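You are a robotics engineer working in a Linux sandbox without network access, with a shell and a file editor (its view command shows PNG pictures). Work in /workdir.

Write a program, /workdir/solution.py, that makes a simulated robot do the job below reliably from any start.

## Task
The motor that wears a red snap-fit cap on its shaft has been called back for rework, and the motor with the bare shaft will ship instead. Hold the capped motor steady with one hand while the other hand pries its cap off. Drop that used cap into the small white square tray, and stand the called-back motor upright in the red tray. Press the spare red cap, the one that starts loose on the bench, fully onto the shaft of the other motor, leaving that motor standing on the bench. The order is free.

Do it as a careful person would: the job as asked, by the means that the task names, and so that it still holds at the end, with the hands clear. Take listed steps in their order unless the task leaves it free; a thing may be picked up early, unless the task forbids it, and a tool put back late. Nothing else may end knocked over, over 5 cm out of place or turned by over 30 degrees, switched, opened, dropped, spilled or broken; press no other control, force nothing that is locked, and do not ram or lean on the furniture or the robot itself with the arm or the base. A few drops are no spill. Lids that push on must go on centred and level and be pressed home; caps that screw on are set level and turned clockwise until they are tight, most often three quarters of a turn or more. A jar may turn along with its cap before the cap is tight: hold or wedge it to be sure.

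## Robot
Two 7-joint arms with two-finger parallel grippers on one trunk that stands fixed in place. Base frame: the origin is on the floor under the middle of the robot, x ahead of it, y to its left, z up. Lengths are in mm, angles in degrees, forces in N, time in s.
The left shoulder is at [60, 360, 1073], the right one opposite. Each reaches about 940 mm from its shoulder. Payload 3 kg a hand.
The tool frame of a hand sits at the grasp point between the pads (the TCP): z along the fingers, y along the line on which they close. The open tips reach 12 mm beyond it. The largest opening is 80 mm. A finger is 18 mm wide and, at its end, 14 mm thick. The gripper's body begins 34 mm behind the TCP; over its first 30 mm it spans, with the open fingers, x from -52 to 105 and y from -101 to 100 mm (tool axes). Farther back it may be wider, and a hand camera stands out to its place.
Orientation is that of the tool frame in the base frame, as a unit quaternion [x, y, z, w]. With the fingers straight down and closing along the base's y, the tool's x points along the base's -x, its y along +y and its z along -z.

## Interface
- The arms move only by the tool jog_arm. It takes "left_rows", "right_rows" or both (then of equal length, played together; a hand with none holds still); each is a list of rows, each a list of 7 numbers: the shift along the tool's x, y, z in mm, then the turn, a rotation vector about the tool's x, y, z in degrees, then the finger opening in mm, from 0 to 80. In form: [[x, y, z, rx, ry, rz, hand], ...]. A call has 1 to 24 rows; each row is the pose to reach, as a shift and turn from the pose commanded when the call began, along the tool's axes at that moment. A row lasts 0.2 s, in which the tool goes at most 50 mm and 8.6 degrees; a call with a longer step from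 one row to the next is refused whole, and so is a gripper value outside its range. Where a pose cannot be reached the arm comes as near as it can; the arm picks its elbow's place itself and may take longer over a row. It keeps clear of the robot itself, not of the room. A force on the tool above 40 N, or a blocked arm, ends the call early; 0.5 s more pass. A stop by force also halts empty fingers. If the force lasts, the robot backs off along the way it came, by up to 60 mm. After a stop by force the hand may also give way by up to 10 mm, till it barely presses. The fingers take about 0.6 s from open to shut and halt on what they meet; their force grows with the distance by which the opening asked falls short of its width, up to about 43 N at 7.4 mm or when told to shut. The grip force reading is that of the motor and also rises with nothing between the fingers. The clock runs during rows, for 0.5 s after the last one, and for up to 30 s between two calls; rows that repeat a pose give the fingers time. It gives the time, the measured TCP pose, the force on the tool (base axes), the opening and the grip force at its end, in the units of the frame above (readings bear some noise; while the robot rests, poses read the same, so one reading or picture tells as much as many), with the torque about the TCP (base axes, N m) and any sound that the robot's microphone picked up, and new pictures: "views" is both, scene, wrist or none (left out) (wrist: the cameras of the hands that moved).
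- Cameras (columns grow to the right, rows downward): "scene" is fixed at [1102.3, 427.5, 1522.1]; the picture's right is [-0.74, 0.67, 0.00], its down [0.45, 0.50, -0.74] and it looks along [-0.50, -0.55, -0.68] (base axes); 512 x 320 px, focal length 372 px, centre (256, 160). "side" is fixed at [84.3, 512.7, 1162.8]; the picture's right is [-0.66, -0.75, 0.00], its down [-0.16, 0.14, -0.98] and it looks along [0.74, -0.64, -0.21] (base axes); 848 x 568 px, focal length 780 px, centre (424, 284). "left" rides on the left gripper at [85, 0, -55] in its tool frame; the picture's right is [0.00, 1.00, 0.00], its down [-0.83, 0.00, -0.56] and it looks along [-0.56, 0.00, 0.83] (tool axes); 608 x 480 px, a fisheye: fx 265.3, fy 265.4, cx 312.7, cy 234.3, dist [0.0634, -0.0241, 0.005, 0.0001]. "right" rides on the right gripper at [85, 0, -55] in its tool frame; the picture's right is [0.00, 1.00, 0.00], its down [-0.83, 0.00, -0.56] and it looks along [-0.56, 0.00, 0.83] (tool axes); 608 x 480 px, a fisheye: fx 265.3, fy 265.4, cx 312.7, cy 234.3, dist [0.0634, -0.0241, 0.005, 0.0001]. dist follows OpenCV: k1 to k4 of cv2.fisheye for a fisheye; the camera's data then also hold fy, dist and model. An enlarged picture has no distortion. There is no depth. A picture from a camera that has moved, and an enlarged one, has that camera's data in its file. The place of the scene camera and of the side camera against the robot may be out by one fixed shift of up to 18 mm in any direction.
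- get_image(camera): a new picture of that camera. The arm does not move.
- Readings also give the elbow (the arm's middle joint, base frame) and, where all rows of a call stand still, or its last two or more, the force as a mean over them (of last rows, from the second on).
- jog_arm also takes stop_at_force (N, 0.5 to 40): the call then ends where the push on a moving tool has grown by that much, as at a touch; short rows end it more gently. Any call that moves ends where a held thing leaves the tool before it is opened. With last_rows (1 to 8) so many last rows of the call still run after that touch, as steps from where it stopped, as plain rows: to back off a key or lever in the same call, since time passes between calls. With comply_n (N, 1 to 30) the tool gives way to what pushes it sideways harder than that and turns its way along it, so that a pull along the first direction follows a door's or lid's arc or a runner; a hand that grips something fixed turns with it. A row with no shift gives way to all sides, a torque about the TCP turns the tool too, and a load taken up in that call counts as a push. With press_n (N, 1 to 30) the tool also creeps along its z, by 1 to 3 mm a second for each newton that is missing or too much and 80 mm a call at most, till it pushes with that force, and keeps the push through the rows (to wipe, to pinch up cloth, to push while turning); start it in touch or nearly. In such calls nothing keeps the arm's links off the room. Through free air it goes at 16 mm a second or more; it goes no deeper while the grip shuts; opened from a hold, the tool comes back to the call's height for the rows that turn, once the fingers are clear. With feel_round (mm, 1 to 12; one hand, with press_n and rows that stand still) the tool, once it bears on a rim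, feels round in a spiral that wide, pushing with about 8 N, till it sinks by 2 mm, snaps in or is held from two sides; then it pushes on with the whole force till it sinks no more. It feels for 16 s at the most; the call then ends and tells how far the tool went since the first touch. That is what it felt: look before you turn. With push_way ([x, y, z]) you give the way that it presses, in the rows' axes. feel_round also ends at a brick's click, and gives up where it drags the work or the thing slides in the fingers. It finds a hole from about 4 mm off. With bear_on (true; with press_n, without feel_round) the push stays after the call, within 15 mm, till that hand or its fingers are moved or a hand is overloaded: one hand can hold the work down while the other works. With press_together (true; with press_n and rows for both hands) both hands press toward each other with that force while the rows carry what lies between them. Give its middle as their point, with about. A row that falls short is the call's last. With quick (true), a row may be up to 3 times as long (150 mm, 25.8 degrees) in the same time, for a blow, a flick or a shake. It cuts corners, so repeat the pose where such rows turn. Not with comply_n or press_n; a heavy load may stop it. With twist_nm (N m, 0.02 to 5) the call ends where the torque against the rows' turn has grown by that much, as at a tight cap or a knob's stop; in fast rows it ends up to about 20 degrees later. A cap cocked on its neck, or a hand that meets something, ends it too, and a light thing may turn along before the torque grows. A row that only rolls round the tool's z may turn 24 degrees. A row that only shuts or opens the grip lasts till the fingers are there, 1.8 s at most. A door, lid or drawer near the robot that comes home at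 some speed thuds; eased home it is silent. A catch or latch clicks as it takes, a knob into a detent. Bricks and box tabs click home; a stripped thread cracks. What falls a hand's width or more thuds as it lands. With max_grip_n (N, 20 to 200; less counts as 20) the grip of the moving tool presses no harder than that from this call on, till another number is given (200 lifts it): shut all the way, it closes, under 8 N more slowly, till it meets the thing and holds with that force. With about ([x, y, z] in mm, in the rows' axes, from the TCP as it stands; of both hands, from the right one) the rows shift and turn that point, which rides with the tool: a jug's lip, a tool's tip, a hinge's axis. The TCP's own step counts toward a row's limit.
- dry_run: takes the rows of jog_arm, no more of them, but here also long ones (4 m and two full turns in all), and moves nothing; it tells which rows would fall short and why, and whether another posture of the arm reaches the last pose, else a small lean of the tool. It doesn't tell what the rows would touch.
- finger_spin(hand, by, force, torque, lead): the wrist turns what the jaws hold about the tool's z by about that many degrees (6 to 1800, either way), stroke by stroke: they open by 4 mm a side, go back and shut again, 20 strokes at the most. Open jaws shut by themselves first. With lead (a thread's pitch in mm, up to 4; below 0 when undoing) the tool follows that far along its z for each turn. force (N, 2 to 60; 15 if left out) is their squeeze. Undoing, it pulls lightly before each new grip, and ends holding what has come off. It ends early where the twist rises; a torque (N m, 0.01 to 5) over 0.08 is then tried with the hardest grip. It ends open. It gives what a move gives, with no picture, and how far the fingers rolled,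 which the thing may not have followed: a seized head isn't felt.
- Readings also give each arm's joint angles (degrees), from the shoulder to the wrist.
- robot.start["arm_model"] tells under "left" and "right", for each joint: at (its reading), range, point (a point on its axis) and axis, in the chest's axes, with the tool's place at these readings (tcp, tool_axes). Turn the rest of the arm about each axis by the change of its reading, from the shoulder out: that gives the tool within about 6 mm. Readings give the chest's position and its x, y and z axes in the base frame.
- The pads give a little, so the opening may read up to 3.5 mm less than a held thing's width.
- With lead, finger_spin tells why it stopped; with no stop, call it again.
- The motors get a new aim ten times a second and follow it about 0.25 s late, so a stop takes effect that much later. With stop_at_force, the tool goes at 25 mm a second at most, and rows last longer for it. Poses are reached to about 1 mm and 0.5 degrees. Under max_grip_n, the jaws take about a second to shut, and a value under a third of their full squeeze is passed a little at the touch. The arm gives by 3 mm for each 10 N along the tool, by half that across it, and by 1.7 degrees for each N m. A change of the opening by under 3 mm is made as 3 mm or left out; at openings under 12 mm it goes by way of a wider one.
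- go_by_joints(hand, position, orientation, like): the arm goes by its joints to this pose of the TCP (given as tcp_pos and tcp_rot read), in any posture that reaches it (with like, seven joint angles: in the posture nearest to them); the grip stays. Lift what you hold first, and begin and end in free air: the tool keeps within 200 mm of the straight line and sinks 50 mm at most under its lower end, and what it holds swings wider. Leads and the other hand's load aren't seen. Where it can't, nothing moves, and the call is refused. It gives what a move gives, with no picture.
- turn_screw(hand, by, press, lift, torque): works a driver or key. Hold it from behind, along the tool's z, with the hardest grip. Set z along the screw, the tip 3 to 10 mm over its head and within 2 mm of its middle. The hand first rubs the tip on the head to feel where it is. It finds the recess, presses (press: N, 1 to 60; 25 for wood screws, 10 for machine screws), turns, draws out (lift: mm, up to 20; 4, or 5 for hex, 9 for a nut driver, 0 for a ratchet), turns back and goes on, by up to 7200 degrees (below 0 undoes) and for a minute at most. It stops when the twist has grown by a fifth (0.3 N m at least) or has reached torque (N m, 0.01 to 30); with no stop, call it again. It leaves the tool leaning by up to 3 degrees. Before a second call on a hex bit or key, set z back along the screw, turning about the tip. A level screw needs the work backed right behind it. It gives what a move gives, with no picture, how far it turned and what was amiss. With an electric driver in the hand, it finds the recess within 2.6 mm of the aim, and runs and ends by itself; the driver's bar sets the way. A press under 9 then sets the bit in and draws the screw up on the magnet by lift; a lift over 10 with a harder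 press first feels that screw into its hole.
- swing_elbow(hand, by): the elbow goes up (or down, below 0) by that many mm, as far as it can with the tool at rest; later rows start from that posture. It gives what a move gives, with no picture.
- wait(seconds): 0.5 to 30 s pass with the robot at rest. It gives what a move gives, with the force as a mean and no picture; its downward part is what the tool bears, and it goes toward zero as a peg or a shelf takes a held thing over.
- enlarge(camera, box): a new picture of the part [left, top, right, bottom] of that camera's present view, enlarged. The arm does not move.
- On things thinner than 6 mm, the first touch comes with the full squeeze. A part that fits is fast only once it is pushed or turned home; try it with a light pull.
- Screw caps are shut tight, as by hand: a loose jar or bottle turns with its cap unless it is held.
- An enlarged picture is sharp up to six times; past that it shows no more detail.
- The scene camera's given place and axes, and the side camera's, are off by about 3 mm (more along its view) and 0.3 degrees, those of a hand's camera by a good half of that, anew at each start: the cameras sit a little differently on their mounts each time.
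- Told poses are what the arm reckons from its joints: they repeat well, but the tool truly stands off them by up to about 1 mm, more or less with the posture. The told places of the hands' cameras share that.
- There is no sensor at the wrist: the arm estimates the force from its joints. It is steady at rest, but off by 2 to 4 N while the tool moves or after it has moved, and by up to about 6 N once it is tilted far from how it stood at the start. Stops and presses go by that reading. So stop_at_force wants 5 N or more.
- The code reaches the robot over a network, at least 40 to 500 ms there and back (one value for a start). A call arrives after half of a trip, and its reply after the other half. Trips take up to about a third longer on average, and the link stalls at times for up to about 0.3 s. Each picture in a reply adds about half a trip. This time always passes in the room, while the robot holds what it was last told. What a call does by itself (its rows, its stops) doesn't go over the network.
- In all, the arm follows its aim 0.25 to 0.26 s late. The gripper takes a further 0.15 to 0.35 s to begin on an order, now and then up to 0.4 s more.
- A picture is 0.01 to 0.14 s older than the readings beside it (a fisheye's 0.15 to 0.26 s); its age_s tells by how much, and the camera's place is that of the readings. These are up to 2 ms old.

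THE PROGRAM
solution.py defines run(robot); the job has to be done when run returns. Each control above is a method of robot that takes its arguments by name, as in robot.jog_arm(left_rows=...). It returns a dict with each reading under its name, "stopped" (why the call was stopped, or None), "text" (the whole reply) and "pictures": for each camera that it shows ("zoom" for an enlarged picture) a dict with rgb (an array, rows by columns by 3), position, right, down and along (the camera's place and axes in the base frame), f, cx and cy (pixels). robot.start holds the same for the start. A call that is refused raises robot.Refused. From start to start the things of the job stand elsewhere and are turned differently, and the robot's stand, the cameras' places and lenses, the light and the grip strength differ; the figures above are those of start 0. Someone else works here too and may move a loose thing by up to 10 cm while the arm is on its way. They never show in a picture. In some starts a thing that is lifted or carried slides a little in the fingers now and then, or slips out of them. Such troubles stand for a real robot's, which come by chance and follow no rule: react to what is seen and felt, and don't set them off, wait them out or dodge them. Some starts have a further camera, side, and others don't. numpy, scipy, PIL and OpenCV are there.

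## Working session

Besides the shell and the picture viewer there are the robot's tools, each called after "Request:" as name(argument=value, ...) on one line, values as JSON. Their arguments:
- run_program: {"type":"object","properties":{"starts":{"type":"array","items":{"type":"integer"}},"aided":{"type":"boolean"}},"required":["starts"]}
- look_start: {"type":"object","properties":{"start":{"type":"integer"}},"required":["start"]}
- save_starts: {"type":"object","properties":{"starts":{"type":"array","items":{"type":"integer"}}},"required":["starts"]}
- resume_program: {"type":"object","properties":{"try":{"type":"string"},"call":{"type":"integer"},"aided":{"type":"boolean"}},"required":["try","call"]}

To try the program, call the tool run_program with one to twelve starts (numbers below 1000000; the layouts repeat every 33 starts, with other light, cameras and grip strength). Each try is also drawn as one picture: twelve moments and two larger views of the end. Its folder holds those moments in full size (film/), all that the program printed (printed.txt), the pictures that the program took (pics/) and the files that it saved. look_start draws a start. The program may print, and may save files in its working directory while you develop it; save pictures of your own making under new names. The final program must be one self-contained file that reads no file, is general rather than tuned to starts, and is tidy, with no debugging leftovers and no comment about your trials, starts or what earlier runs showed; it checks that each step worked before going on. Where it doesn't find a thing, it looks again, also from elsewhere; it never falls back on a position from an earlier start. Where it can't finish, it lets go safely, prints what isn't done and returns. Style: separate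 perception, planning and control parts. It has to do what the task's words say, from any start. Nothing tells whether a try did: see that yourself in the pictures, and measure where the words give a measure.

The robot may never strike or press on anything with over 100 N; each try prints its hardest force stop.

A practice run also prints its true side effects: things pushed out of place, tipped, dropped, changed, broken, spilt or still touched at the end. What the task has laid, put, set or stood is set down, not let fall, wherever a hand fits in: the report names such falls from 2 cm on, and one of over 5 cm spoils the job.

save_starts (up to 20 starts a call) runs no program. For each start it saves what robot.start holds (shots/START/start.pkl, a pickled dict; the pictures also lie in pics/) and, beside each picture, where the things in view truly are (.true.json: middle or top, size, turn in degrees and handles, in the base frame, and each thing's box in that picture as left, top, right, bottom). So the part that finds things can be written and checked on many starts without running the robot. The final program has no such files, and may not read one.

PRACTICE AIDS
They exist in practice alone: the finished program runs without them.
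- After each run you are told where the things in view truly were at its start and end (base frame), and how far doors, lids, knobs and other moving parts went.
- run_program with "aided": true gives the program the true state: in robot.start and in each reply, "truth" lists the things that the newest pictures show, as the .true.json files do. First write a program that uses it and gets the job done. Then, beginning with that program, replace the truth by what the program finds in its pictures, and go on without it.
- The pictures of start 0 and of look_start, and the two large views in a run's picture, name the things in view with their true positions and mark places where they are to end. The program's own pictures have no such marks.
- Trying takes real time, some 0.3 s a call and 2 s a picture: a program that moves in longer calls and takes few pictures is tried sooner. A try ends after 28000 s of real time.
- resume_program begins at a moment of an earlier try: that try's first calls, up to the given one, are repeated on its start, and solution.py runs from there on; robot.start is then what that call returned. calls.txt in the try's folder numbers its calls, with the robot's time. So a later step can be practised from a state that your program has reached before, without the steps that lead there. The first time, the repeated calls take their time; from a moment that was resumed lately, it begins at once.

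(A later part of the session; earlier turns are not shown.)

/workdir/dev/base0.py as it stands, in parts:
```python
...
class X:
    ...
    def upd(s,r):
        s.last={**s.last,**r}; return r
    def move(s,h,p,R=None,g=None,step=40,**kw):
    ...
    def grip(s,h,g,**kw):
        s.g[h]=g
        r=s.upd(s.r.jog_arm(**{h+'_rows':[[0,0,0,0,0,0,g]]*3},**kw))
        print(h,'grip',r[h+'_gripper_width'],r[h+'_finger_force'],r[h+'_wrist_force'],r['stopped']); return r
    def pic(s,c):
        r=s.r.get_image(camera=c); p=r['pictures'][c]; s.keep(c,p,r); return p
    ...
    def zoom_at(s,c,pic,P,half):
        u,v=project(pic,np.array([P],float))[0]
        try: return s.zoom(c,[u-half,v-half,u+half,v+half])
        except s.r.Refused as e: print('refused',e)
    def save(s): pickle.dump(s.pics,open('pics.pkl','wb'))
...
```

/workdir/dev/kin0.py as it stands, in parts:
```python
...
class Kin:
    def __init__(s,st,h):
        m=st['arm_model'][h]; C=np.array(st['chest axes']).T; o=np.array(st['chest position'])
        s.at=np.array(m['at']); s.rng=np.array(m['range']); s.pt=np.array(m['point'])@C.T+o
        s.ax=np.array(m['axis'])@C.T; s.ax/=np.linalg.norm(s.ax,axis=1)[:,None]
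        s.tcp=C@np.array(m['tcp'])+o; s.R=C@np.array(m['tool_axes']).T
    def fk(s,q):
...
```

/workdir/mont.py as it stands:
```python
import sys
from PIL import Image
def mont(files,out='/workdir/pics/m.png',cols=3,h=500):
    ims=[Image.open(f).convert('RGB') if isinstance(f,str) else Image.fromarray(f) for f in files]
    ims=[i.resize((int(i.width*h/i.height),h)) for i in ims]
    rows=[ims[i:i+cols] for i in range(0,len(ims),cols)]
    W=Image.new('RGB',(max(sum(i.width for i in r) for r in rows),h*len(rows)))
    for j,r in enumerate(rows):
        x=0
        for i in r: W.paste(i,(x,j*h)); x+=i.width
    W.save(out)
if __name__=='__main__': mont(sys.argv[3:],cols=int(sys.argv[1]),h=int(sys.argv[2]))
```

```bash
mkdir -p /workdir/src; cd /workdir; cat > src/a_head.py <<'E'
"""Swap the shaft caps of two motors with two hands.

One hand holds the capped motor while the other pulls its cap off. The used cap
goes into the white tray, the motor into the red tray, and the spare cap is
pressed onto the other motor.

Parts: geometry, perception, robot model, planning, control, and the job itself.
Lengths are in mm, angles in degrees, forces in N.
"""
import itertools
from dataclasses import dataclass, replace
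from functools import cached_property

import cv2
import numpy as np
from scipy import ndimage
from scipy.spatial.distance import cdist
from scipy.spatial.transform import Rotation

HANDS = ("left", "right")
OTHER = {"left": "right", "right": "left"}
UP = np.array([0.0, 0.0, 1.0])


class Setback(Exception):
    """A step did not work; the job takes stock and tries again."""


# =============================================================================
# Geometry
# =============================================================================

def unit(v):
    return v / (np.linalg.norm(v, axis=-1, keepdims=True) + 1e-12)


def turn(axis, degrees):
    """Rotation matrices about one unit axis, for one angle or many."""
    x, y, z = axis
    cross = np.array([[0, -z, y], [z, 0, -x], [-y, x, 0]])
    angle = np.radians(np.asarray(degrees, float))[..., None, None]
    return np.eye(3) + np.sin(angle) * cross + (1 - np.cos(angle)) * (cross @ cross)


def from_rotvec(degrees):
    return Rotation.from_rotvec(degrees, degrees=True).as_matrix()


def to_rotvec(matrix):
    return Rotation.from_matrix(matrix).as_rotvec(degrees=True)


def heading(degrees):
    return np.array([np.cos(np.radians(degrees)), np.sin(np.radians(degrees)), 0.0])


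def azimuth(v):
    return np.degrees(np.arctan2(v[..., 1], v[..., 0]))


def wrap(degrees, period=360.0):
    return (degrees + period / 2) % period - period / 2


def lattice(*axes):
    """All combinations of the values on the axes, one point a row."""
    return np.stack(np.meshgrid(*axes, indexing="ij"), -1).reshape(-1, len(axes)).astype(float)


@dataclass(frozen=True, eq=False)
class Pose:
    p: np.ndarray
    R: np.ndarray

    def __matmul__(self, other):
        return Pose(self.p + self.R @ other.p, self.R @ other.R)

    def inverse(self):
        return Pose(-self.p @ self.R, self.R.T)

    def to_world(self, points):
        return np.asarray(points, float) @ self.R.T + self.p

    def to_local(self, points):
        return (points - self.p) @ self.R

    def shifted(self, shift):
        return Pose(self.p + shift, self.R)

    def gap(self, other):
        """Distance and angle to another pose."""
        return np.linalg.norm(other.p - self.p), np.linalg.norm(to_rotvec(self.R.T @ other.R))

    def steps_to(self, other, mm, degrees):
        """Even steps to another pose, which is the last of them."""
        distance, angle = self.gap(other)
        count = int(max(distance / mm, angle / degrees)) + 1
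        swing = to_rotvec(self.R.T @ other.R)
        return [Pose(self.p + s * (other.p - self.p), self.R @ from_rotvec(s * swing))
                for s in np.arange(1, count + 1) / count]


def steps_along(poses, mm, degrees):
    return [step for a, b in zip(poses, poses[1:]) for step in a.steps_to(b, mm, degrees)]


def tool_axes(toward, lean, camera_ahead):
    """Fingers that close level and lean from straight down toward an azimuth."""
    down = np.diag([1.0, -1.0, -1.0] if camera_ahead else [-1.0, 1.0, -1.0])
    return turn(UP, toward) @ turn((0, 1, 0), -lean) @ down


def box_distance(points, low, high, rounding=0.0):
    """Signed distance to a box whose edges are rounded."""
    low, high = np.asarray(low, float), np.asarray(high, float)
    d = np.abs(points - (low + high) / 2) - (high - low) / 2 + rounding
    return np.linalg.norm(np.maximum(d, 0), axis=-1) + np.minimum(d.max(-1), 0) - rounding


def prism_distance(points, half_x, half_y, corner, bottom, top):
    """Signed distance to an upright prism over a rectangle with round corners."""
    side = box_distance(points[..., :2], (-half_x, -half_y), (half_x, half_y), corner)
    ends = np.maximum(bottom - points[..., 2], points[..., 2] - top)
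    return np.hypot(np.maximum(side, 0), np.maximum(ends, 0)) + np.minimum(np.maximum(side, ends), 0)


E
cat > src/c_robot.py <<'E'
# =============================================================================
# Robot model
# =============================================================================

def balls(xs, ys, zs, radius):
    """Rows of x, y, z and radius."""
    return lattice(xs, ys, zs, [radius])


GRIPPER_BALLS = np.vstack([
    balls([-12, 12], np.linspace(-93, 93, 17), [-42], 8),
    balls([0], np.linspace(-82, 82, 9), [-60], 22),
    balls([0], np.linspace(-78, 78, 7), [-90], 27),
    balls([-47, -34], [-16, 0, 16], [-50, -64, -78], 6),
    balls([92], [0], [-65], 20),
    [[73, 0, -76, 9], [58, 0, -83, 9], [43, 0, -90, 9], [0, 65, -128, 26], [0, -82, -115, 18]],
    [[0, 0, -128, 48], [0, 0, -160, 48], [0, 0, -207, 58], [0, 0, -255, 52]]])
FINGER_BALLS = np.vstack([balls([-5, 5], [4, 10], [-2, 8], 4.5), [[0, 14, -12, 10], [0, 17, -26, 11]]])


def hand_balls(opening):
    """Balls that fill the hand, in the tool's frame; the fingers come first."""
    finger = FINGER_BALLS + [0, opening / 2, 0, 0]
    return np.vstack([finger, finger * [1, -1, 1, 1], GRIPPER_BALLS])


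def placed_balls(local, p, R):
    """Balls of a body's frame at many poses of that body."""
    centres = local[:, :3] @ np.swapaxes(R, -1, -2) + p[..., None, :]
    return np.concatenate([centres, np.broadcast_to(local[:, 3:], centres.shape[:-1] + (1,))], -1)


def ball_gap(a, b):
    return (cdist(a[:, :3], b[:, :3]) - a[:, 3:] - b[:, 3]).min()


def stacked(poses):
    return np.array([pose.p for pose in poses]), np.array([pose.R for pose in poses])


class ArmModel:
    """Kinematics and bulk of one arm; joint angles come in rows of seven."""

    LEVER = 300.0      # weighs a turn of the tool against a shift
    MARGIN = np.array([8.0, 5.0, 8.0, 5.0, 8.0, 6.0, 7.0])

    def __init__(self, start, hand):
        model = start["arm_model"][hand]
        chest = Pose(np.array(start["chest position"]), np.array(start["chest axes"]).T)
        self.home = np.array(model["at"], float)
        self.low, self.high = np.array(model["range"], float).T
        self.points = chest.to_world(model["point"])
        self.axes = unit(np.array(model["axis"]) @ chest.R.T)
        axes = chest.R @ np.array(model["tool_axes"]).T
        self.tool = Pose(chest.to_world(model["tcp"]), from_rotvec(to_rotvec(axes)))
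        self.shoulder = self.points[1]
        self.link_balls = self._link_balls()
        bends = np.tile(self.home, (90, 1))
        bends[:, 3] = np.arange(90)
        spans = np.linalg.norm(self._chain(bends)[2][:, 5] - self.shoulder, axis=1)
        self.low[3] = spans.argmax() + 4.0
        self.reach = spans.max() + np.linalg.norm(self.tool.p - self.points[5])

    def _link_balls(self):
        """Balls of the upper arm and the forearm, by the joint that carries them."""
        shoulder, upper, elbow, wrist = self.points[1:5]
        along = self.axes[4] * np.sign(self.axes[4] @ (wrist - elbow))
        side = self.axes[5]
        upper_arm = [[*(shoulder + s * (upper - shoulder)), 72] for s in (0, 0.25, 0.5, 0.75)]
        upper_arm += [[*(elbow + s * self.axes[3]), 62] for s in (-55, 0, 55)]
        forearm = [[*(wrist - back * along + out * side), radius] for back, out, radius in (
            (320, 0, 65), (265, 0, 62), (215, 10, 60), (165, 55, 48), (115, 80, 42),
            (65, 88, 42), (0, 75, 56), (0, 35, 57), (0, 0, 57))]
        return {2: np.array(upper_arm), 4: np.array(forearm)}

    def _chain(self, q):
        """Each link's turn and shift from its home, and each joint's point and axis."""
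        R, t = np.tile(np.eye(3), (len(q), 1, 1)), np.zeros((len(q), 3))
        links = []
        for i in range(7):
            point, axis = R @ self.points[i] + t, R @ self.axes[i]
            R = R @ turn(self.axes[i], q[:, i] - self.home[i])
            t = point - R @ self.points[i]
            links.append((R, t, point, axis))
        return [np.stack(part, 1) for part in zip(*links)]

    def _tool(self, R, t):
        return R[:, 6] @ self.tool.p + t[:, 6], R[:, 6] @ self.tool.R

    def pose(self, q):
        p, R = self._tool(*self._chain(np.atleast_2d(q))[:2])
        return Pose(p[0], R[0])

    def balls(self, q, opening):
        R, t, _, _ = self._chain(np.atleast_2d(q))
        parts = [placed_balls(hand_balls(opening), *self._tool(R, t))]
        parts += [placed_balls(local, t[:, i], R[:, i]) for i, local in self.link_balls.items()]
        return np.concatenate(parts, 1)

    def slack(self, q):
        """How far the joints are from their limits, in margins."""
        return (np.minimum(q - self.low, self.high - q) / self.MARGIN).min(-1)

    def _step(self, q, p, R, settle):
        """One damped step toward the poses; also tells which are already met."""
        link_R, link_t, points, axes = self._chain(q)
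        at_p, at_R = self._tool(link_R, link_t)
        error = np.hstack([(p - at_p) / self.LEVER, np.radians(to_rotvec(R @ np.swapaxes(at_R, 1, 2)))])
        size = np.linalg.norm(error, axis=1, keepdims=True)
        columns = np.concatenate([np.cross(axes, at_p[:, None] - points) / self.LEVER, axes], 2)
        jacobian = np.swapaxes(columns, 1, 2)
        drift = np.zeros(q.shape + (1,))
        drift[:, 2, 0] = -settle * np.radians(q[:, 2])
        wanted = (error * np.minimum(1, 0.4 / (size + 1e-9)))[..., None] - jacobian @ drift
        damping = (3e-4 + 0.05 * np.minimum(size, 0.4))[..., None] * np.eye(6)
        step = columns @ np.linalg.solve(jacobian @ columns + damping, wanted) + drift
        return q + np.degrees(step[..., 0]), size[:, 0] < 1.5e-3

    def solve(self, poses):
        """Elbow-up postures for many poses, and which of them are good."""
        p, R = stacked(poses)
        q = np.tile([0.0, 30.0, 0.0, 95.0, 0.0, 45.0, 0.0], (len(p), 1))
        swing = azimuth(p - self.shoulder) - azimuth(self.pose(q[0]).p - self.shoulder)
        q[:, 0] = swing * self.axes[0, 2]
        link_R, link_t, _, axes = self._chain(q)
        at_R = self._tool(link_R, link_t)[1]
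        rest = np.swapaxes(at_R, 1, 2) @ R
        roll = np.degrees(np.arctan2(rest[:, 1, 0] - rest[:, 0, 1], rest[:, 0, 0] + rest[:, 1, 1]))
        q[:, 6] = roll * np.sum(axes[:, 6] * at_R[:, :, 2], 1)
        met = np.zeros(len(p), bool)
        busy = np.linalg.norm(p - self.shoulder, axis=1) < self.reach
        for count in range(40):
            if not busy.any():
                break
            q[busy], met[busy] = self._step(q[busy], p[busy], R[busy], 0.15 * (count < 10))
            q[:, :6] = np.clip(q, self.low + 1.3 * self.MARGIN, self.high - 1.3 * self.MARGIN)[:, :6]
            busy &= ~met | (count < 10)
        middle = (self.low[6] + self.high[6]) / 2
        q[:, 6] = middle + wrap(q[:, 6] - middle)
        return q, met & (self.slack(q) > 1)

    def follow(self, q, poses):
        """Postures after a short straight move of each row to its pose, and which are good."""
        p, R = stacked(poses)
        for _ in range(12):
            q, met = self._step(q, p, R, 0.0)
            q = np.clip(q, self.low + 0.3 * self.MARGIN, self.high - 0.3 * self.MARGIN)
            if met.all():
                break
        return q, met


E
cat > dev/t1.py <<'E'
import pickle,time
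exec(open('/workdir/src/a_head.py').read()+open('/workdir/src/c_robot.py').read())
st=pickle.load(open('/workdir/shots/0/start.pkl','rb'))
for h,P in (('right',[926,-121,822]),('right',[882,-10,807]),('left',[882,-10,807]),('right',[886,-122,815]),('left',[700,150,865])):
    A=ArmModel(st,h); print(h,P,A.reach,A.low[3])
    for fl in (0,1):
      for lean in (0,15,30,40,50,60,75):
        az=np.arange(-180,180,10); t=time.time()
        q,ok=A.solve([Pose(np.array(P,float),tool_axes(a,lean,fl)) for a in az])
        if ok.any(): print(fl,lean,''.join('#' if o else '.' for o in ok),q[ok][ok.sum()//2].round(0),round(time.time()-t,3))
E
python3 dev/t1.py
```

```text
right [926, -121, 822] 944.3633510260044 31.0
0 40 ..................####.............. [14. 80.  3. 41.  3. 20. -9.] 0.019
0 50 .................######............. [ 12.  79.   7.  47.   3.   4. -12.] 0.018
0 60 .................#######............ [  9.  85.  15.  44.  -5.  -8. -13.] 0.019
1 40 ..................###............... [  17.   80.   -4.   41.   -4.   20. -169.] 0.018
1 50 .................####............... [  19.   79.   -9.   47.   -3.    4. -165.] 0.018
1 60 .................####.##............ [   9.   85.   15.   44.   -5.   -8. -193.] 0.019
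right [882, -10, 807] 944.3633510260044 31.0
0 40 ...................####............. [ 21.  80.   5.  43.   5.  18. -14.] 0.019
0 50 ..................######............ [ 18.  81.  12.  48.   4.   3. -19.] 0.019
0 60 .................#######............ [ 27.  86. -10.  44.   4.  -9.   8.] 0.018
1 40 ...................###.............. [  24.   80.   -2.   43.   -2.   17. -174.] 0.019
1 50 ..................####.............. [  25.   80.   -5.   48.   -2.    2. -172.] 0.018
1 60 .................#####.#............ [  27.   86.  -10.   44.    4.   -9. -172.] 0.018
left [882, -10, 807] 944.2169734592326 31.0
0 50 ..............####.................. [27. 85. -7. 39. -3.  6. 12.] 0.019
0 60 ..............#..##................. [ 37.  92. -40.  38.   2.   0.  46.] 0.019
1 50 ...............###.................. [  27.   85.   -7.   39.   -3.    6. -168.] 0.018
1 60 .................##................. [  39.   90.  -44.   38.  -16.   10. -108.] 0.019
right [886, -122, 815] 944.3633510260044 31.0
0 30 ...............##########........... [15. 68.  2. 59.  2. 23. -7.] 0.018
0 40 ...............###########.......... [14. 67.  4. 66.  3.  7. -9.] 0.017
0 50 ..............############.......... [ 11.  69.   8.  68.   0.  -7. -10.] 0.018
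0 60 ..............############.......... [  9.  74.  10.  67.  -6. -19.  -7.] 0.018
0 75 ........................##.......... [  -6.   84.   34.   43.   56.   48. -116.] 0.019
1 30 ...............######............... [  20.   69.   -6.   57.   -9.   26. -153.] 0.018
1 40 ...............######...##.......... [  20.   67.   -6.   66.   -4.    7. -166.] 0.017
1 50 ..............#######..###.......... [  24.   70.  -12.   68.   -1.   -7. -165.] 0.017
1 60 ..............#######..###.......... [  27.   75.  -16.   67.    8.  -19. -169.] 0.017
1 75 ..............##........##.......... [-15.  85.  53.  57.  48.  28.  60.] 0.018
left [700, 150, 865] 944.2169734592326 31.0
0 0 ############################....#### [18. 36.  0. 98.  0. 46. -2.] 0.005
0 15 ###########################.....#### [ 16.  32.   2. 111.   5.  23. -17.] 0.006
0 30 #########################.......#### [  0.  33.  20. 117.  22.   4. -48.] 0.006
0 40 ..#####################............. [ -14.   37.   34.  113.   53.   12. -100.] 0.015
0 50 ....###########...###............... [ -16.   38.   33.  110.   66.   26. -122.] 0.016
0 60 .....#########.....##............... [ -16.   41.   27.  106.   69.   44. -132.] 0.017
0 75 .....#########...................... [ -17.   48.   24.   97.   69.   65. -138.] 0.017
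1 0 ##########....###################### [  18.   36.    0.   98.    0.   46. -142.] 0.005
1 15 ###########....##################### [  24.   33.   -5.  108.  -14.   29. -128.] 0.006
1 30 #############...#################### [  37.   33.  -21.  116.  -29.    8. -120.] 0.006
1 40 ..############..###############..... [  34.   35.  -16.  122.   -1.  -16. -165.] 0.014
1 50 ....##########....############...... [  71.   54.  -54.  122.   -9.  -16. -116.] 0.015
1 60 .....#########.....##########....... [  77.   65.  -58.  123.    9.  -23. -121.] 0.016
1 75 .....#########.......#######........ [-53.  90.  67. 122. -22. -21. 106.] 0.017
```

```bash
cd /workdir; cat > dev/t2.py <<'E'
import pickle,time
exec(open('/workdir/src/a_head.py').read()+open('/workdir/src/c_robot.py').read())
st=pickle.load(open('/workdir/shots/0/start.pkl','rb'))
A={h:ArmModel(st,h) for h in HANDS}; B=799
def motor_d(b,site,top):
    l=b[...,:3]-site
    return np.minimum(prism_distance(l,30,30,10,0,84),prism_distance(l,8,8,8,0,top))-b[...,3]
for site,H in (([700,190],'left'),([700,0],'left'),([750,100],'left'),([800,50],'left'),([570,330],'right'),([570,330],'left'),([600,-300],'left')):
    site=np.array(site+[B],float); P=OTHER[H]
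    hs=[(a,l,f) for a in range(-130,131,10) for l in (40,50,60,70,80) for f in (0,1)]
    def hp(a,l,f):
        R=tool_axes(a,l,f); return Pose(site+67*UP-8*heading(a)-3*R[:,2],R)
    q,ok=A[H].solve([hp(*h) for h in hs]); b=A[H].balls(q,60)
    ok&=((b[...,2]-b[...,3]).min(1)>B+8)&(motor_d(b[:,20:],site,140).min(1)>2)
    hs=[(h,bb,qq) for h,bb,qq,o in zip(hs,b,q,ok) if o]
    ps=[(a,l,f) for a in range(-130,131,10) for l in (0,15,30,45,60,75) for f in (0,1)]
    def pp(a,l,f,z):
        R=tool_axes(a,l,f); return Pose(site+z*UP-3*R[:,2],R)
    q,ok=A[P].solve([pp(*h,104) for h in ps]); b=A[P].balls(q,40); q2,ok2=A[P].follow(q,[pp(*h,128) for h in ps]); b2=A[P].balls(q2,16)
    ok&=ok2&((b[...,2]-b[...,3]).min(1)>B+8)&(motor_d(b,site,80).min(1)>2)
    ps=[(h,np.vstack([bb,b3]),qq) for h,bb,b3,qq,o in zip(ps,b,b2,q,ok) if o]
    t=time.time(); res=sorted([(round(ball_gap(h[1][20:],p[1]),1),h[0],p[0],h[2].round(),p[2].round()) for h in hs for p in ps],key=lambda r:-r[0])
    print(site,H,len(hs),len(ps),sum(r[0]>6 for r in res),round(time.time()-t,1))
    seen=set()
    for r in res:
        k=(r[1][1:],)
        if k not in seen and r[0]>0: seen.add(k); print('   ',*r)
E
python3 dev/t2.py
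```

```text
[700. 190. 799.] left 107 98 901 0.8
    35.5 (-120, 80, 1) (60, 75, 0) [-11.  69.  14.  57.  50. 105.  50.] [  2.  83.  57.  80. -31. -21. -38.]
    29.9 (-120, 70, 1) (60, 75, 0) [-9. 62. 12. 64. 46. 98. 48.] [  2.  83.  57.  80. -31. -21. -38.]
    23.2 (-120, 60, 1) (60, 75, 0) [-7. 56. 11. 71. 41. 90. 47.] [  2.  83.  57.  80. -31. -21. -38.]
    14.4 (-120, 50, 1) (60, 75, 0) [-4. 50.  9. 78. 37. 81. 48.] [  2.  83.  57.  80. -31. -21. -38.]
    5.5 (-130, 50, 0) (50, 30, 0) [  -2.   56.    8.   67.   32.   91. -135.] [ 38.  53.   3.  72.   6.  25. -16.]
[700.   0. 799.] left 92 218 947 1.6
    35.5 (-120, 80, 1) (60, 75, 0) [ 4. 74. 17. 50. 56. 94. 57.] [-34.  87.  71. 112. -13. -17. -76.]
    29.9 (-120, 70, 1) (60, 75, 0) [ 5. 67. 15. 57. 51. 87. 57.] [-34.  87.  71. 112. -13. -17. -76.]
    23.2 (-120, 60, 1) (60, 75, 0) [ 8. 62. 13. 62. 46. 80. 58.] [-34.  87.  71. 112. -13. -17. -76.]
    14.4 (-120, 50, 1) (60, 75, 0) [10. 57. 12. 67. 41. 74. 60.] [-34.  87.  71. 112. -13. -17. -76.]
    5.5 (-130, 50, 0) (50, 30, 0) [  12.   66.   10.   51.   37.   87. -122.] [ 19.  35.  12. 104.  19.  14. -41.]
[750. 100. 799.] left 94 115 629 0.9
    35.5 (-110, 80, 1) (70, 75, 0) [-5. 73. 18. 51. 57. 92. 57.] [ -15.   83.   73.   84.   31.    3. -113.]
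    29.9 (-110, 70, 1) (70, 75, 0) [-3. 67. 16. 58. 52. 86. 57.] [ -15.   83.   73.   84.   31.    3. -113.]
    23.2 (-120, 60, 1) (60, 75, 0) [ 2. 74. 12. 40. 42. 95. 60.] [-14.  89.  70.  87. -17. -13. -68.]
    14.4 (-120, 50, 1) (60, 75, 0) [ 4. 65. 10. 51. 37. 86. 59.] [-14.  89.  70.  87. -17. -13. -68.]
    5.5 (-120, 50, 0) (60, 30, 0) [   4.   65.   10.   51.   37.   86. -121.] [ 27.  51.   8.  74.  17.  29. -42.]
[800.  50. 799.] left 79 96 319 0.6
    35.5 (-90, 80, 1) (90, 75, 0) [-6. 70. 26. 62. 64. 66. 56.] [   6.   70.   26.   54.   62.   57. -115.]
    29.9 (-100, 70, 1) (80, 75, 0) [ 1. 75. 19. 45. 54. 76. 65.] [  -0.   66.   36.   66.   64.   41. -120.]
    23.2 (-100, 60, 1) (80, 75, 0) [ 3. 70. 16. 50. 48. 71. 68.] [  -0.   66.   36.   66.   64.   41. -120.]
    14.4 (-100, 50, 1) (80, 75, 0) [ 6. 66. 13. 53. 42. 67. 72.] [  -0.   66.   36.   66.   64.   41. -120.]
    5.5 (-100, 50, 0) (80, 30, 0) [   6.   66.   13.   53.   42.   67. -108.] [ 21.  62.   8.  53.  23.  51. -69.]
[570. 330. 799.] right 54 232 723 1.0
    35.5 (100, 80, 1) (-80, 75, 0) [19. 76. 48. 64. 60. 34. 54.] [ -33.   24.   15.  128.   72.   76. -150.]
    29.9 (80, 70, 1) (-100, 75, 0) [ 11.  88.  67.  78.  -7.  -8. 107.] [ -28.   32.   11.  114.   55.   88. -148.]
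    23.2 (50, 60, 1) (-130, 75, 0) [  60.   64.   -9.   78.    4.  -21. -173.] [ -19.   44.    7.   91.   36.  110. -150.]
    14.4 (50, 50, 1) (-130, 75, 0) [  58.   60.   -7.   79.   -1.   -8. -171.] [ -19.   44.    7.   91.   36.  110. -150.]
    5.5 (50, 50, 0) (-130, 30, 0) [58. 60. -7. 79. -1. -8.  9.] [  -7.   19.    4.  119.   22.   66. -147.]
[570. 330. 799.] left 109 80 1082 0.7
    35.5 (-110, 80, 1) (70, 75, 0) [-27.  44.  11. 102.  48.  98.  31.] [ 20.  81.  50.  74. -31. -23. -29.]
    29.9 (-110, 70, 1) (70, 75, 0) [-25.  38.  10. 106.  45.  89.  31.] [ 20.  81.  50.  74. -31. -23. -29.]
    23.2 (-110, 60, 1) (70, 75, 0) [-22.  33.   9. 111.  43.  81.  32.] [ 20.  81.  50.  74. -31. -23. -29.]
    14.4 (-110, 50, 1) (70, 75, 0) [-19.  28.   8. 116.  40.  72.  34.] [ 20.  81.  50.  74. -31. -23. -29.]
    5.5 (-130, 50, 0) (50, 30, 0) [ -14.   34.    6.  104.   28.   84. -152.] [54. 57. -1. 66. -2. 27.  6.]
[ 600. -300.  799.] left 61 230 775 1.1
    35.5 (-110, 80, 1) (70, 75, 0) [26. 77. 30. 49. 63. 58. 61.] [ -34.   24.   22.  130.   85.   66. -151.]
    29.9 (-110, 70, 1) (70, 75, 0) [28. 73. 26. 51. 57. 53. 68.] [ -34.   24.   22.  130.   85.   66. -151.]
    23.2 (-110, 60, 1) (70, 75, 0) [31. 70. 22. 52. 50. 51. 76.] [ -34.   24.   22.  130.   85.   66. -151.]
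    14.4 (-110, 50, 1) (70, 75, 0) [35. 69. 17. 51. 42. 51. 85.] [ -34.   24.   22.  130.   85.   66. -151.]
    5.5 (-110, 50, 0) (70, 30, 0) [ 35.  69.  17.  51.  42.  51. -95.] [  -9.   12.   11.  133.   50.   34. -110.]
```

```bash
cd /workdir; cat >> dev/base0.py <<'E'
def gbj(x,h,p,R):
    A=ArmModel(x.r.start,h) if 'arm_model' in x.r.start else None
    q,ok=A.solve([Pose(np.array(p,float),R)]); q=q[0]; t=x.last['t']
    r=x.upd(x.r.go_by_joints(hand=h,position=[float(v) for v in p],orientation=Rot.from_matrix(R).as_quat().tolist(),like=q.tolist()))
    print('gbj',h,ok,q.round(),'->',r[h+'_joint angles'],r[h+'_tcp_pos'],round(r['t']-t,1),r['stopped'])
def tr(x,c='side'):
    x.pic(c)
    print('   truth',[(t['name'][:8],t['centre'],t['yaw'],t['tilt']) for t in x.pics[-1]['truth'] if t['name'] in('shaft cap','finished motor')])
def extra(r): print('   ',[l for l in r['text'].split('\n') if not l.startswith(('left_','right_','chest','t:')) and 'joints allow' not in l])
E
cat > dev/e4.py <<'E'
def run(robot):
    x=X(robot); side=robot.start['pictures']['side']; B=799
    x.move('left',[533,330,1083])
    R=tool_axes(16,35,1); g=np.array([886,-122,B+15])-3*R[:,2]
    gbj(x,'right',g+[-60,0,150],R); x.move('right',g+[0,0,60],R,g=45); p=x.pic('right'); x.zoom_at('right',p,g,60)
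    x.move('right',g,R,step=15); x.grip('right',0); x.move('right',g+[-30,0,130],R,step=20)
    p=x.pic('right'); x.zoom_at('right',p,x.pose('right')[0],60); tr(x)
    R=tool_axes(30,35,1); g=np.array([657,43,B+91+15])-3*R[:,2]
    x.move('right',g+[0,0,28],R); x.move('right',g+[0,0,28],R)
    p=x.pic('right'); x.zoom_at('right',p,g,100); x.zoom_at('side',side,g,50); tr(x)
    for z in (22,20,18,16,14,10,6,4,3,2,1,0,-1,-2,-3,-4,-5,-6):
        r=x.move('right',g+[0,0,z],R); extra(r)
    x.zoom_at('side',side,g,50); tr(x)
    x.move('right',g,R); x.grip('right',45); x.move('right',g+[0,0,50],R); x.zoom_at('side',side,g,50); tr(x)
    x.move('right',[600,-150,1080],R)
    R=tool_axes(-20,60,1); off=67*UP-8*heading(-20)-3*R[:,2]; g=np.array([854,176,B])+off
    gbj(x,'left',g-50*R[:,2]+70*UP,R); x.move('left',g-50*R[:,2],R); p=x.pic('left'); x.zoom_at('left',p,g,120)
    x.move('left',g,R,step=15); x.grip('left',0); x.move('left',g+20*UP,R,step=8); tr(x)
    g=np.array([740,200,B])+off
    x.move('left',g+20*UP,R,step=20); tr(x); x.move('left',g-4*UP,R,stop_at_force=6); x.grip('left',80); tr(x)
    x.move('left',g-50*R[:,2],R);x.move('left',g-50*R[:,2]+150*UP,R)
    x.save()
E
cat src/a_head.py src/c_robot.py dev/base0.py dev/e4.py > solution.py
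```

```text
(no output)
```

Request:
run_program(starts=[0], aided=true)

```text
start 0: the program ran to its end; ended at 82 s after 58 calls; force stops 1, the hardest at 44 N; side effects: none; picture: runs/007_start0/film.png
truly, at the start (base frame, mm): finished motor middle [855.0, 176.0, 841.0], turned -110.0 degrees; shaft cap middle [854.0, 176.0, 903.0], turned -110.0 degrees; white counting cup middle [832.0, -357.0, 819.0], turned 105.0 degrees; red rework tray top [858.0, 37.0, 803.0], turned 178.0 degrees; finished motor middle [657.0, 44.0, 841.0], turned 20.0 degrees; motor shaft middle [657.0, 43.0, 899.0], turned to 0.0 degrees (shut 0.0, open 360.0)
truly, at the end (base frame, mm): finished motor middle [785.0, 188.0, 841.0], turned -116.0 degrees; shaft cap middle [784.0, 188.0, 903.0], turned -116.0 degrees; white counting cup middle [832.0, -357.0, 819.0], turned 105.0 degrees; red rework tray top [858.0, 37.0, 803.0], turned 178.0 degrees; finished motor middle [656.0, 44.0, 841.0], turned 19.0 degrees; shaft cap middle [657.0, 43.0, 903.0], turned 98.0 degrees; red rework tray middle [858.0, 37.0, 821.0], turned 178.0 degrees; desiccant sachet middle [959.0, 215.0, 803.0]; blow-off box blow button middle [856.0, 508.0, 853.0], slid to -0.0 (shut 0.0, open 4.0); packing bench left drawer middle [808.0, -9.0, 688.0], slid to 0.0 (shut 0.0, open 340.0); desiccant sachet middle [1069.0, 210.0, 803.0]; blow-off box power switch middle [853.0, 591.0, 853.0], turned to 0.0 degrees (shut 0.0, open 90.0)
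truly, parts that move: motor shaft turns from 0 (shut) to 360 (open) degrees: 0 at the start, -3.2 to 0.2 on the way, -3.2 at the end; blow-off box blow button slides from 0 (shut) to 4 (open) mm: -0 at the start, -0 to -0 on the way, -0 at the end; packing bench left drawer slides from 0 (shut) to 340 (open) mm: 0 at the start, 0 to 0 on the way, 0 at the end; blow-off box power switch turns from 0 (shut) to 90 (open) degrees: 0 at the start, 0 to 0 on the way, 0 at the end
'finished', [656.0, 44.0, 841.0], 19.0, 0), ('shaft ca', [657.0, 43.0, 903.0], 98.0, 0)]
right t 48.8 at [656.1  42.4 907.9] err [0.6 0.3 0.4] 0.1 F [-1.1, 1.0, 4.7] w 15.2 [35.3, 32.8, -3.1, 111.8, -13.9, 0.5, -162.8]
right grip 45.1 0.1 [-1.0, 1.8, 1.0] None
right t 52.3 at [655.9  41.7 957.7] err [ 0.4 -0.4  0.2] 0.3 F [0.2, 2.9, 1.1] w 45.1 [33.5, 27.1, -1.0, 112.4, -14.8, 5.7, -163.0]
   truth [('finished', [855.0, 176.0, 841.0], -110.0, 0), ('shaft ca', [854.0, 176.0, 903.0], -110.0, 0), ('finished', [656.0, 44.0, 841.0], 19.0, 0), ('shaft ca', [657.0, 43.0, 903.0], 98.0, 0)]
right t 55.7 at [ 599.  -149.3 1079.5] err [-1.   0.7 -0.5] 0.2 F [-0.8, 2.2, 1.2] w 45.1 [4.1, -6.3, 18.6, 137.3, 24.0, 15.0, -208.3]
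gbj left [False] [  -6.   40.   20.  109.   -6.  -25. -190.] -> [-2.9, 39.9, 15.2, 108.2, -10.3, -25.7, -184.6] [803.9, 193.5, 962.2] 5.7 None
left t 63.5 at [803.5 195.3 893.2] err [0.1 0.9 0.7] 0.43 F [-2.1, -2.6, -1.8] w 79.9 [-1.4, 49.0, 12.9, 104.6, -12.5, -31.7, -184.3]
left t 66.6 at [844.2 179.7 867.1] err [ 0.2  0.1 -0.4] 0.3 F [-3.3, -1.2, -0.6] w 79.9 [0.3, 58.0, 14.0, 91.5, -9.3, -27.3, -188.3]
left grip 59.9 42.7 [-2.8, -0.7, -0.7] None
left t 70.8 at [844.6 179.4 887.7] err [ 0.6 -0.2  0.2] 0.3 F [-2.3, -1.4, -10.4] w 59.9 [0.3, 54.9, 13.8, 93.1, -9.4, -25.6, -187.2]
   truth [('finished', [855.0, 175.0, 861.0], -110.0, 0), ('shaft ca', [855.0, 175.0, 923.0], -110.0, 0), ('finished', [656.0, 44.0, 841.0], 19.0, 0), ('shaft ca', [657.0, 43.0, 903.0], 98.0, 0)]
left t 74.1 at [787.9 191.7 887.1] err [ 57.9 -11.9  -0.4] 0.6 F [-1.0, -1.2, -10.3] w 59.9 [-12.2, 51.2, 30.1, 108.3, 3.2, -32.9, -208.2]
   truth [('finished', [798.0, 187.0, 860.0], -110.0, 1), ('shaft ca', [798.0, 187.0, 922.0], -110.0, 1), ('finished', [656.0, 44.0, 841.0], 19.0, 0), ('shaft ca', [657.0, 43.0, 903.0], 98.0, 0)]
left t 76.0 at [787.1 190.8 887. ] err [ 57.1 -12.8  23.5] 0.6 F [-1.9, -1.6, -9.4] w 59.9 [-10.0, 50.3, 26.9, 108.5, 0.8, -33.0, -203.9]
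left grip 79.9 0.1 [-2.7, -1.0, -1.9] None
   truth [('finished', [785.0, 188.0, 841.0], -116.0, 0), ('shaft ca', [784.0, 188.0, 903.0], -116.0, 0), ('finished', [656.0, 44.0, 841.0], 19.0, 0), ('shaft ca', [657.0, 43.0, 903.0], 98.0, 0)]
left t 79.8 at [777.8 194.6 889.4] err [ 88.4 -23.8  -3.1] 1.33 F [-2.1, -1.0, -1.4] w 79.9 [-13.5, 49.7, 30.7, 111.0, 2.2, -32.9, -207.5]
left t 81.8 at [ 690.1  217.7 1041.9] err [ 0.7 -0.7 -0.6] 0.33 F [-1.1, -1.6, -1.2] w 79.9 [-18.1, 16.1, 28.5, 135.1, -10.9, -28.2, -182.4]
```

```bash
cd /workdir; cut -c1-130 runs/007_start0/printed.txt | grep -v '^    \[\]' | head -42
```

```text
left t 2.1 at [ 532.8  329.3 1083.2] err [-0.2 -0.7  0.2] 0.0 F [-0.7, 0.4, -0.4] w 79.9 [4.0, -13.1, -0.2, 131.4, -0.1, 61.6, 3.8
gbj right [ True] [  18.   39.   -1.   91.   -1.   15. -177.] -> [15.2, 38.7, 2.1, 90.9, -5.6, 15.5, -174.6] [824.7, -122.5, 966.7
right t 9.7 at [ 883.8 -122.5  876. ] err [-0.5 -0.  -0.5] 0.18 F [-0.8, 3.5, 1.1] w 45.1 [14.6, 58.7, 1.9, 69.3, -3.9, 16.9, -177
right t 12.8 at [ 885.  -122.6  816.4] err [ 0.7 -0.1 -0.1] 0.28 F [-2.3, 2.3, 0.8] w 45.1 [14.4, 66.6, 2.2, 64.2, -5.1, 14.1, -17
right grip 15.2 42.8 [-2.4, 2.2, 0.6] None
right t 17.3 at [ 854.4 -123.   946.8] err [ 0.1 -0.5  0.3] 0.33 F [1.6, 2.5, 0.8] w 15.2 [14.9, 45.7, 2.0, 81.7, -4.4, 17.9, -176
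   truth [('finished', [855.0, 176.0, 841.0], -110.0, 0), ('shaft ca', [854.0, 176.0, 903.0], -110.0, 0), ('finished', [657.0, 44.
right t 21.6 at [655.7  42.1 935.2] err [ 0.2 -0.  -0.3] 0.32 F [1.6, 3.6, 1.0] w 15.2 [36.1, 29.6, -3.4, 112.5, -11.5, 3.0, -165.
right t 22.8 at [655.6  42.3 936. ] err [0.1 0.2 0.5] 0.2 F [1.7, 3.0, 1.1] w 15.2 [35.8, 29.5, -3.1, 112.4, -11.4, 3.1, -165.1]
   truth [('finished', [855.0, 176.0, 841.0], -110.0, 0), ('shaft ca', [854.0, 176.0, 903.0], -110.0, 0), ('finished', [657.0, 44.
right t 26.7 at [655.9  42.7 929.6] err [0.4 0.6 0.1] 0.57 F [1.0, 2.2, 2.7] w 15.2 [35.0, 30.2, -2.2, 112.0, -11.2, 3.4, -165.4]
right t 27.8 at [655.1  41.8 928.8] err [-0.4 -0.3  1.3] 0.54 F [1.2, 2.9, 5.6] w 15.2 [35.3, 30.2, -2.7, 112.6, -11.7, 2.1, -165.
right t 29.0 at [655.3  42.1 928.7] err [-0.2 -0.   3.2] 0.56 F [1.5, 2.3, 12.0] w 15.2 [36.2, 30.4, -3.6, 112.6, -11.8, 1.7, -164
right t 30.1 at [655.6  42.2 928.7] err [0.1 0.1 5.2] 0.27 F [-1.0, 1.1, 19.6] w 15.2 [35.3, 30.4, -2.6, 112.3, -11.7, 2.3, -164.9
right t 31.3 at [655.4  42.  911.1] err [ -0.1  -0.1 -10.4] 0.69 F [0.8, 2.8, 1.9] w 15.2 [35.8, 32.3, -3.3, 111.7, -12.1, 1.9, -1
right t 32.4 at [655.4  42.  917.6] err [-0.1 -0.1  0.1] 0.31 F [-0.8, 3.5, -0.2] w 15.2 [35.6, 31.5, -3.0, 112.1, -12.2, 1.8, -16
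right t 33.5 at [655.7  41.9 913.1] err [ 0.2 -0.2 -0.4] 0.33 F [-0.7, 2.0, 0.9] w 15.2 [36.6, 32.2, -4.2, 112.2, -12.6, 0.6, -163
right t 34.7 at [655.4  42.4 912.4] err [-0.1  0.3  0.9] 0.13 F [0.6, 0.9, 1.2] w 15.2 [36.0, 32.2, -3.5, 112.0, -12.5, 1.1, -163.
right t 35.9 at [655.7  42.  909.8] err [ 0.2 -0.1 -0.7] 0.17 F [-0.1, 0.5, 1.3] w 15.2 [36.1, 32.5, -3.7, 111.9, -12.6, 0.7, -163
right t 37.0 at [655.7  42.  910. ] err [ 0.2 -0.1  0.5] 0.17 F [-0.2, 0.6, 1.0] w 15.2 [36.1, 32.5, -3.7, 111.9, -12.6, 0.8, -163
right t 38.2 at [655.3  42.4 909.4] err [-0.2  0.3  0.9] 0.15 F [0.3, -0.1, 3.6] w 15.2 [36.3, 32.6, -3.9, 112.0, -12.7, 0.6, -163
right t 39.4 at [655.5  42.4 909.3] err [-0.   0.3  1.8] 0.45 F [-0.4, 0.6, 7.2] w 15.2 [35.6, 32.6, -3.2, 112.0, -12.8, 0.3, -164
right t 40.6 at [656.   42.5 909.1] err [0.5 0.4 2.6] 0.58 F [-0.1, 1.1, 10.8] w 15.2 [35.5, 32.7, -3.1, 112.0, -12.6, -0.1, -163.
right t 41.7 at [656.1  42.4 909.1] err [0.6 0.3 3.6] 0.1 F [-0.6, 0.7, 15.9] w 15.2 [35.7, 32.7, -3.4, 111.8, -12.8, 0.6, -163.7]
right t 42.9 at [655.6  42.1 908.1] err [ 0.1 -0.   3.6] 0.48 F [1.3, 0.7, 21.5] w 15.2 [36.6, 32.8, -4.3, 112.0, -13.1, 0.0, -163
    ['heard: snap']
right t 44.0 at [655.8  42.1 908.1] err [ 0.3 -0.   4.6] 0.44 F [-0.8, -1.0, 29.4] w 15.2 [36.4, 32.9, -4.1, 111.9, -13.1, -0.1, -
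right t 45.1 at [655.8  42.2 908. ] err [0.3 0.1 5.5] 0.31 F [-3.0, -3.1, 37.8] w 15.2 [36.0, 32.9, -3.7, 111.8, -13.2, 0.1, -163.
STOP stopped in row 1 (right hand): the force on the tool passed its limit at 44 N (the readings are from after the stop); the com
right t 46.3 at [656.1  42.4 907.9] err [0.6 0.3 6.4] 0.33 F [-4.1, 0.4, 5.5] w 15.2 [35.7, 32.9, -3.5, 111.9, -14.0, 0.0, -162.6]
    ['stops so far: 1, the hardest at 44 N', 'stopped in row 1 (right hand): the force on the tool passed its limit at 44 N (the r
   truth [('finished', [855.0, 176.0, 841.0], -110.0, 0), ('shaft ca', [854.0, 176.0, 903.0], -110.0, 0), ('finished', [656.0, 44.
right t 48.8 at [656.1  42.4 907.9] err [0.6 0.3 0.4] 0.1 F [-1.1, 1.0, 4.7] w 15.2 [35.3, 32.8, -3.1, 111.8, -13.9, 0.5, -162.8]
right grip 45.1 0.1 [-1.0, 1.8, 1.0] None
right t 52.3 at [655.9  41.7 957.7] err [ 0.4 -0.4  0.2] 0.3 F [0.2, 2.9, 1.1] w 45.1 [33.5, 27.1, -1.0, 112.4, -14.8, 5.7, -163.0
   truth [('finished', [855.0, 176.0, 841.0], -110.0, 0), ('shaft ca', [854.0, 176.0, 903.0], -110.0, 0), ('finished', [656.0, 44.
right t 55.7 at [ 599.  -149.3 1079.5] err [-1.   0.7 -0.5] 0.2 F [-0.8, 2.2, 1.2] w 45.1 [4.1, -6.3, 18.6, 137.3, 24.0, 15.0, -20
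gbj left [False] [  -6.   40.   20.  109.   -6.  -25. -190.] -> [-2.9, 39.9, 15.2, 108.2, -10.3, -25.7, -184.6] [803.9, 193.5, 962
left t 63.5 at [803.5 195.3 893.2] err [0.1 0.9 0.7] 0.43 F [-2.1, -2.6, -1.8] w 79.9 [-1.4, 49.0, 12.9, 104.6, -12.5, -31.7, -184
left t 66.6 at [844.2 179.7 867.1] err [ 0.2  0.1 -0.4] 0.3 F [-3.3, -1.2, -0.6] w 79.9 [0.3, 58.0, 14.0, 91.5, -9.3, -27.3, -188.
left grip 59.9 42.7 [-2.8, -0.7, -0.7] None
left t 70.8 at [844.6 179.4 887.7] err [ 0.6 -0.2  0.2] 0.3 F [-2.3, -1.4, -10.4] w 59.9 [0.3, 54.9, 13.8, 93.1, -9.4, -25.6, -187
```

```bash
cd /workdir; grep STOP runs/007_start0/printed.txt; cd runs/007_start0/pics; ls *zoom.png; python3 /workdir/mont.py 4 450 $(ls *zoom.png) $(ls *right.png | tail -1)
```

```text
STOP stopped in row 1 (right hand): the force on the tool passed its limit at 44 N (the readings are from after the stop); the commanded pose is now the measured one
006_zoom.png
012_zoom.png
018_zoom.png
019_zoom.png
043_zoom.png
049_zoom.png
056_zoom.png
```

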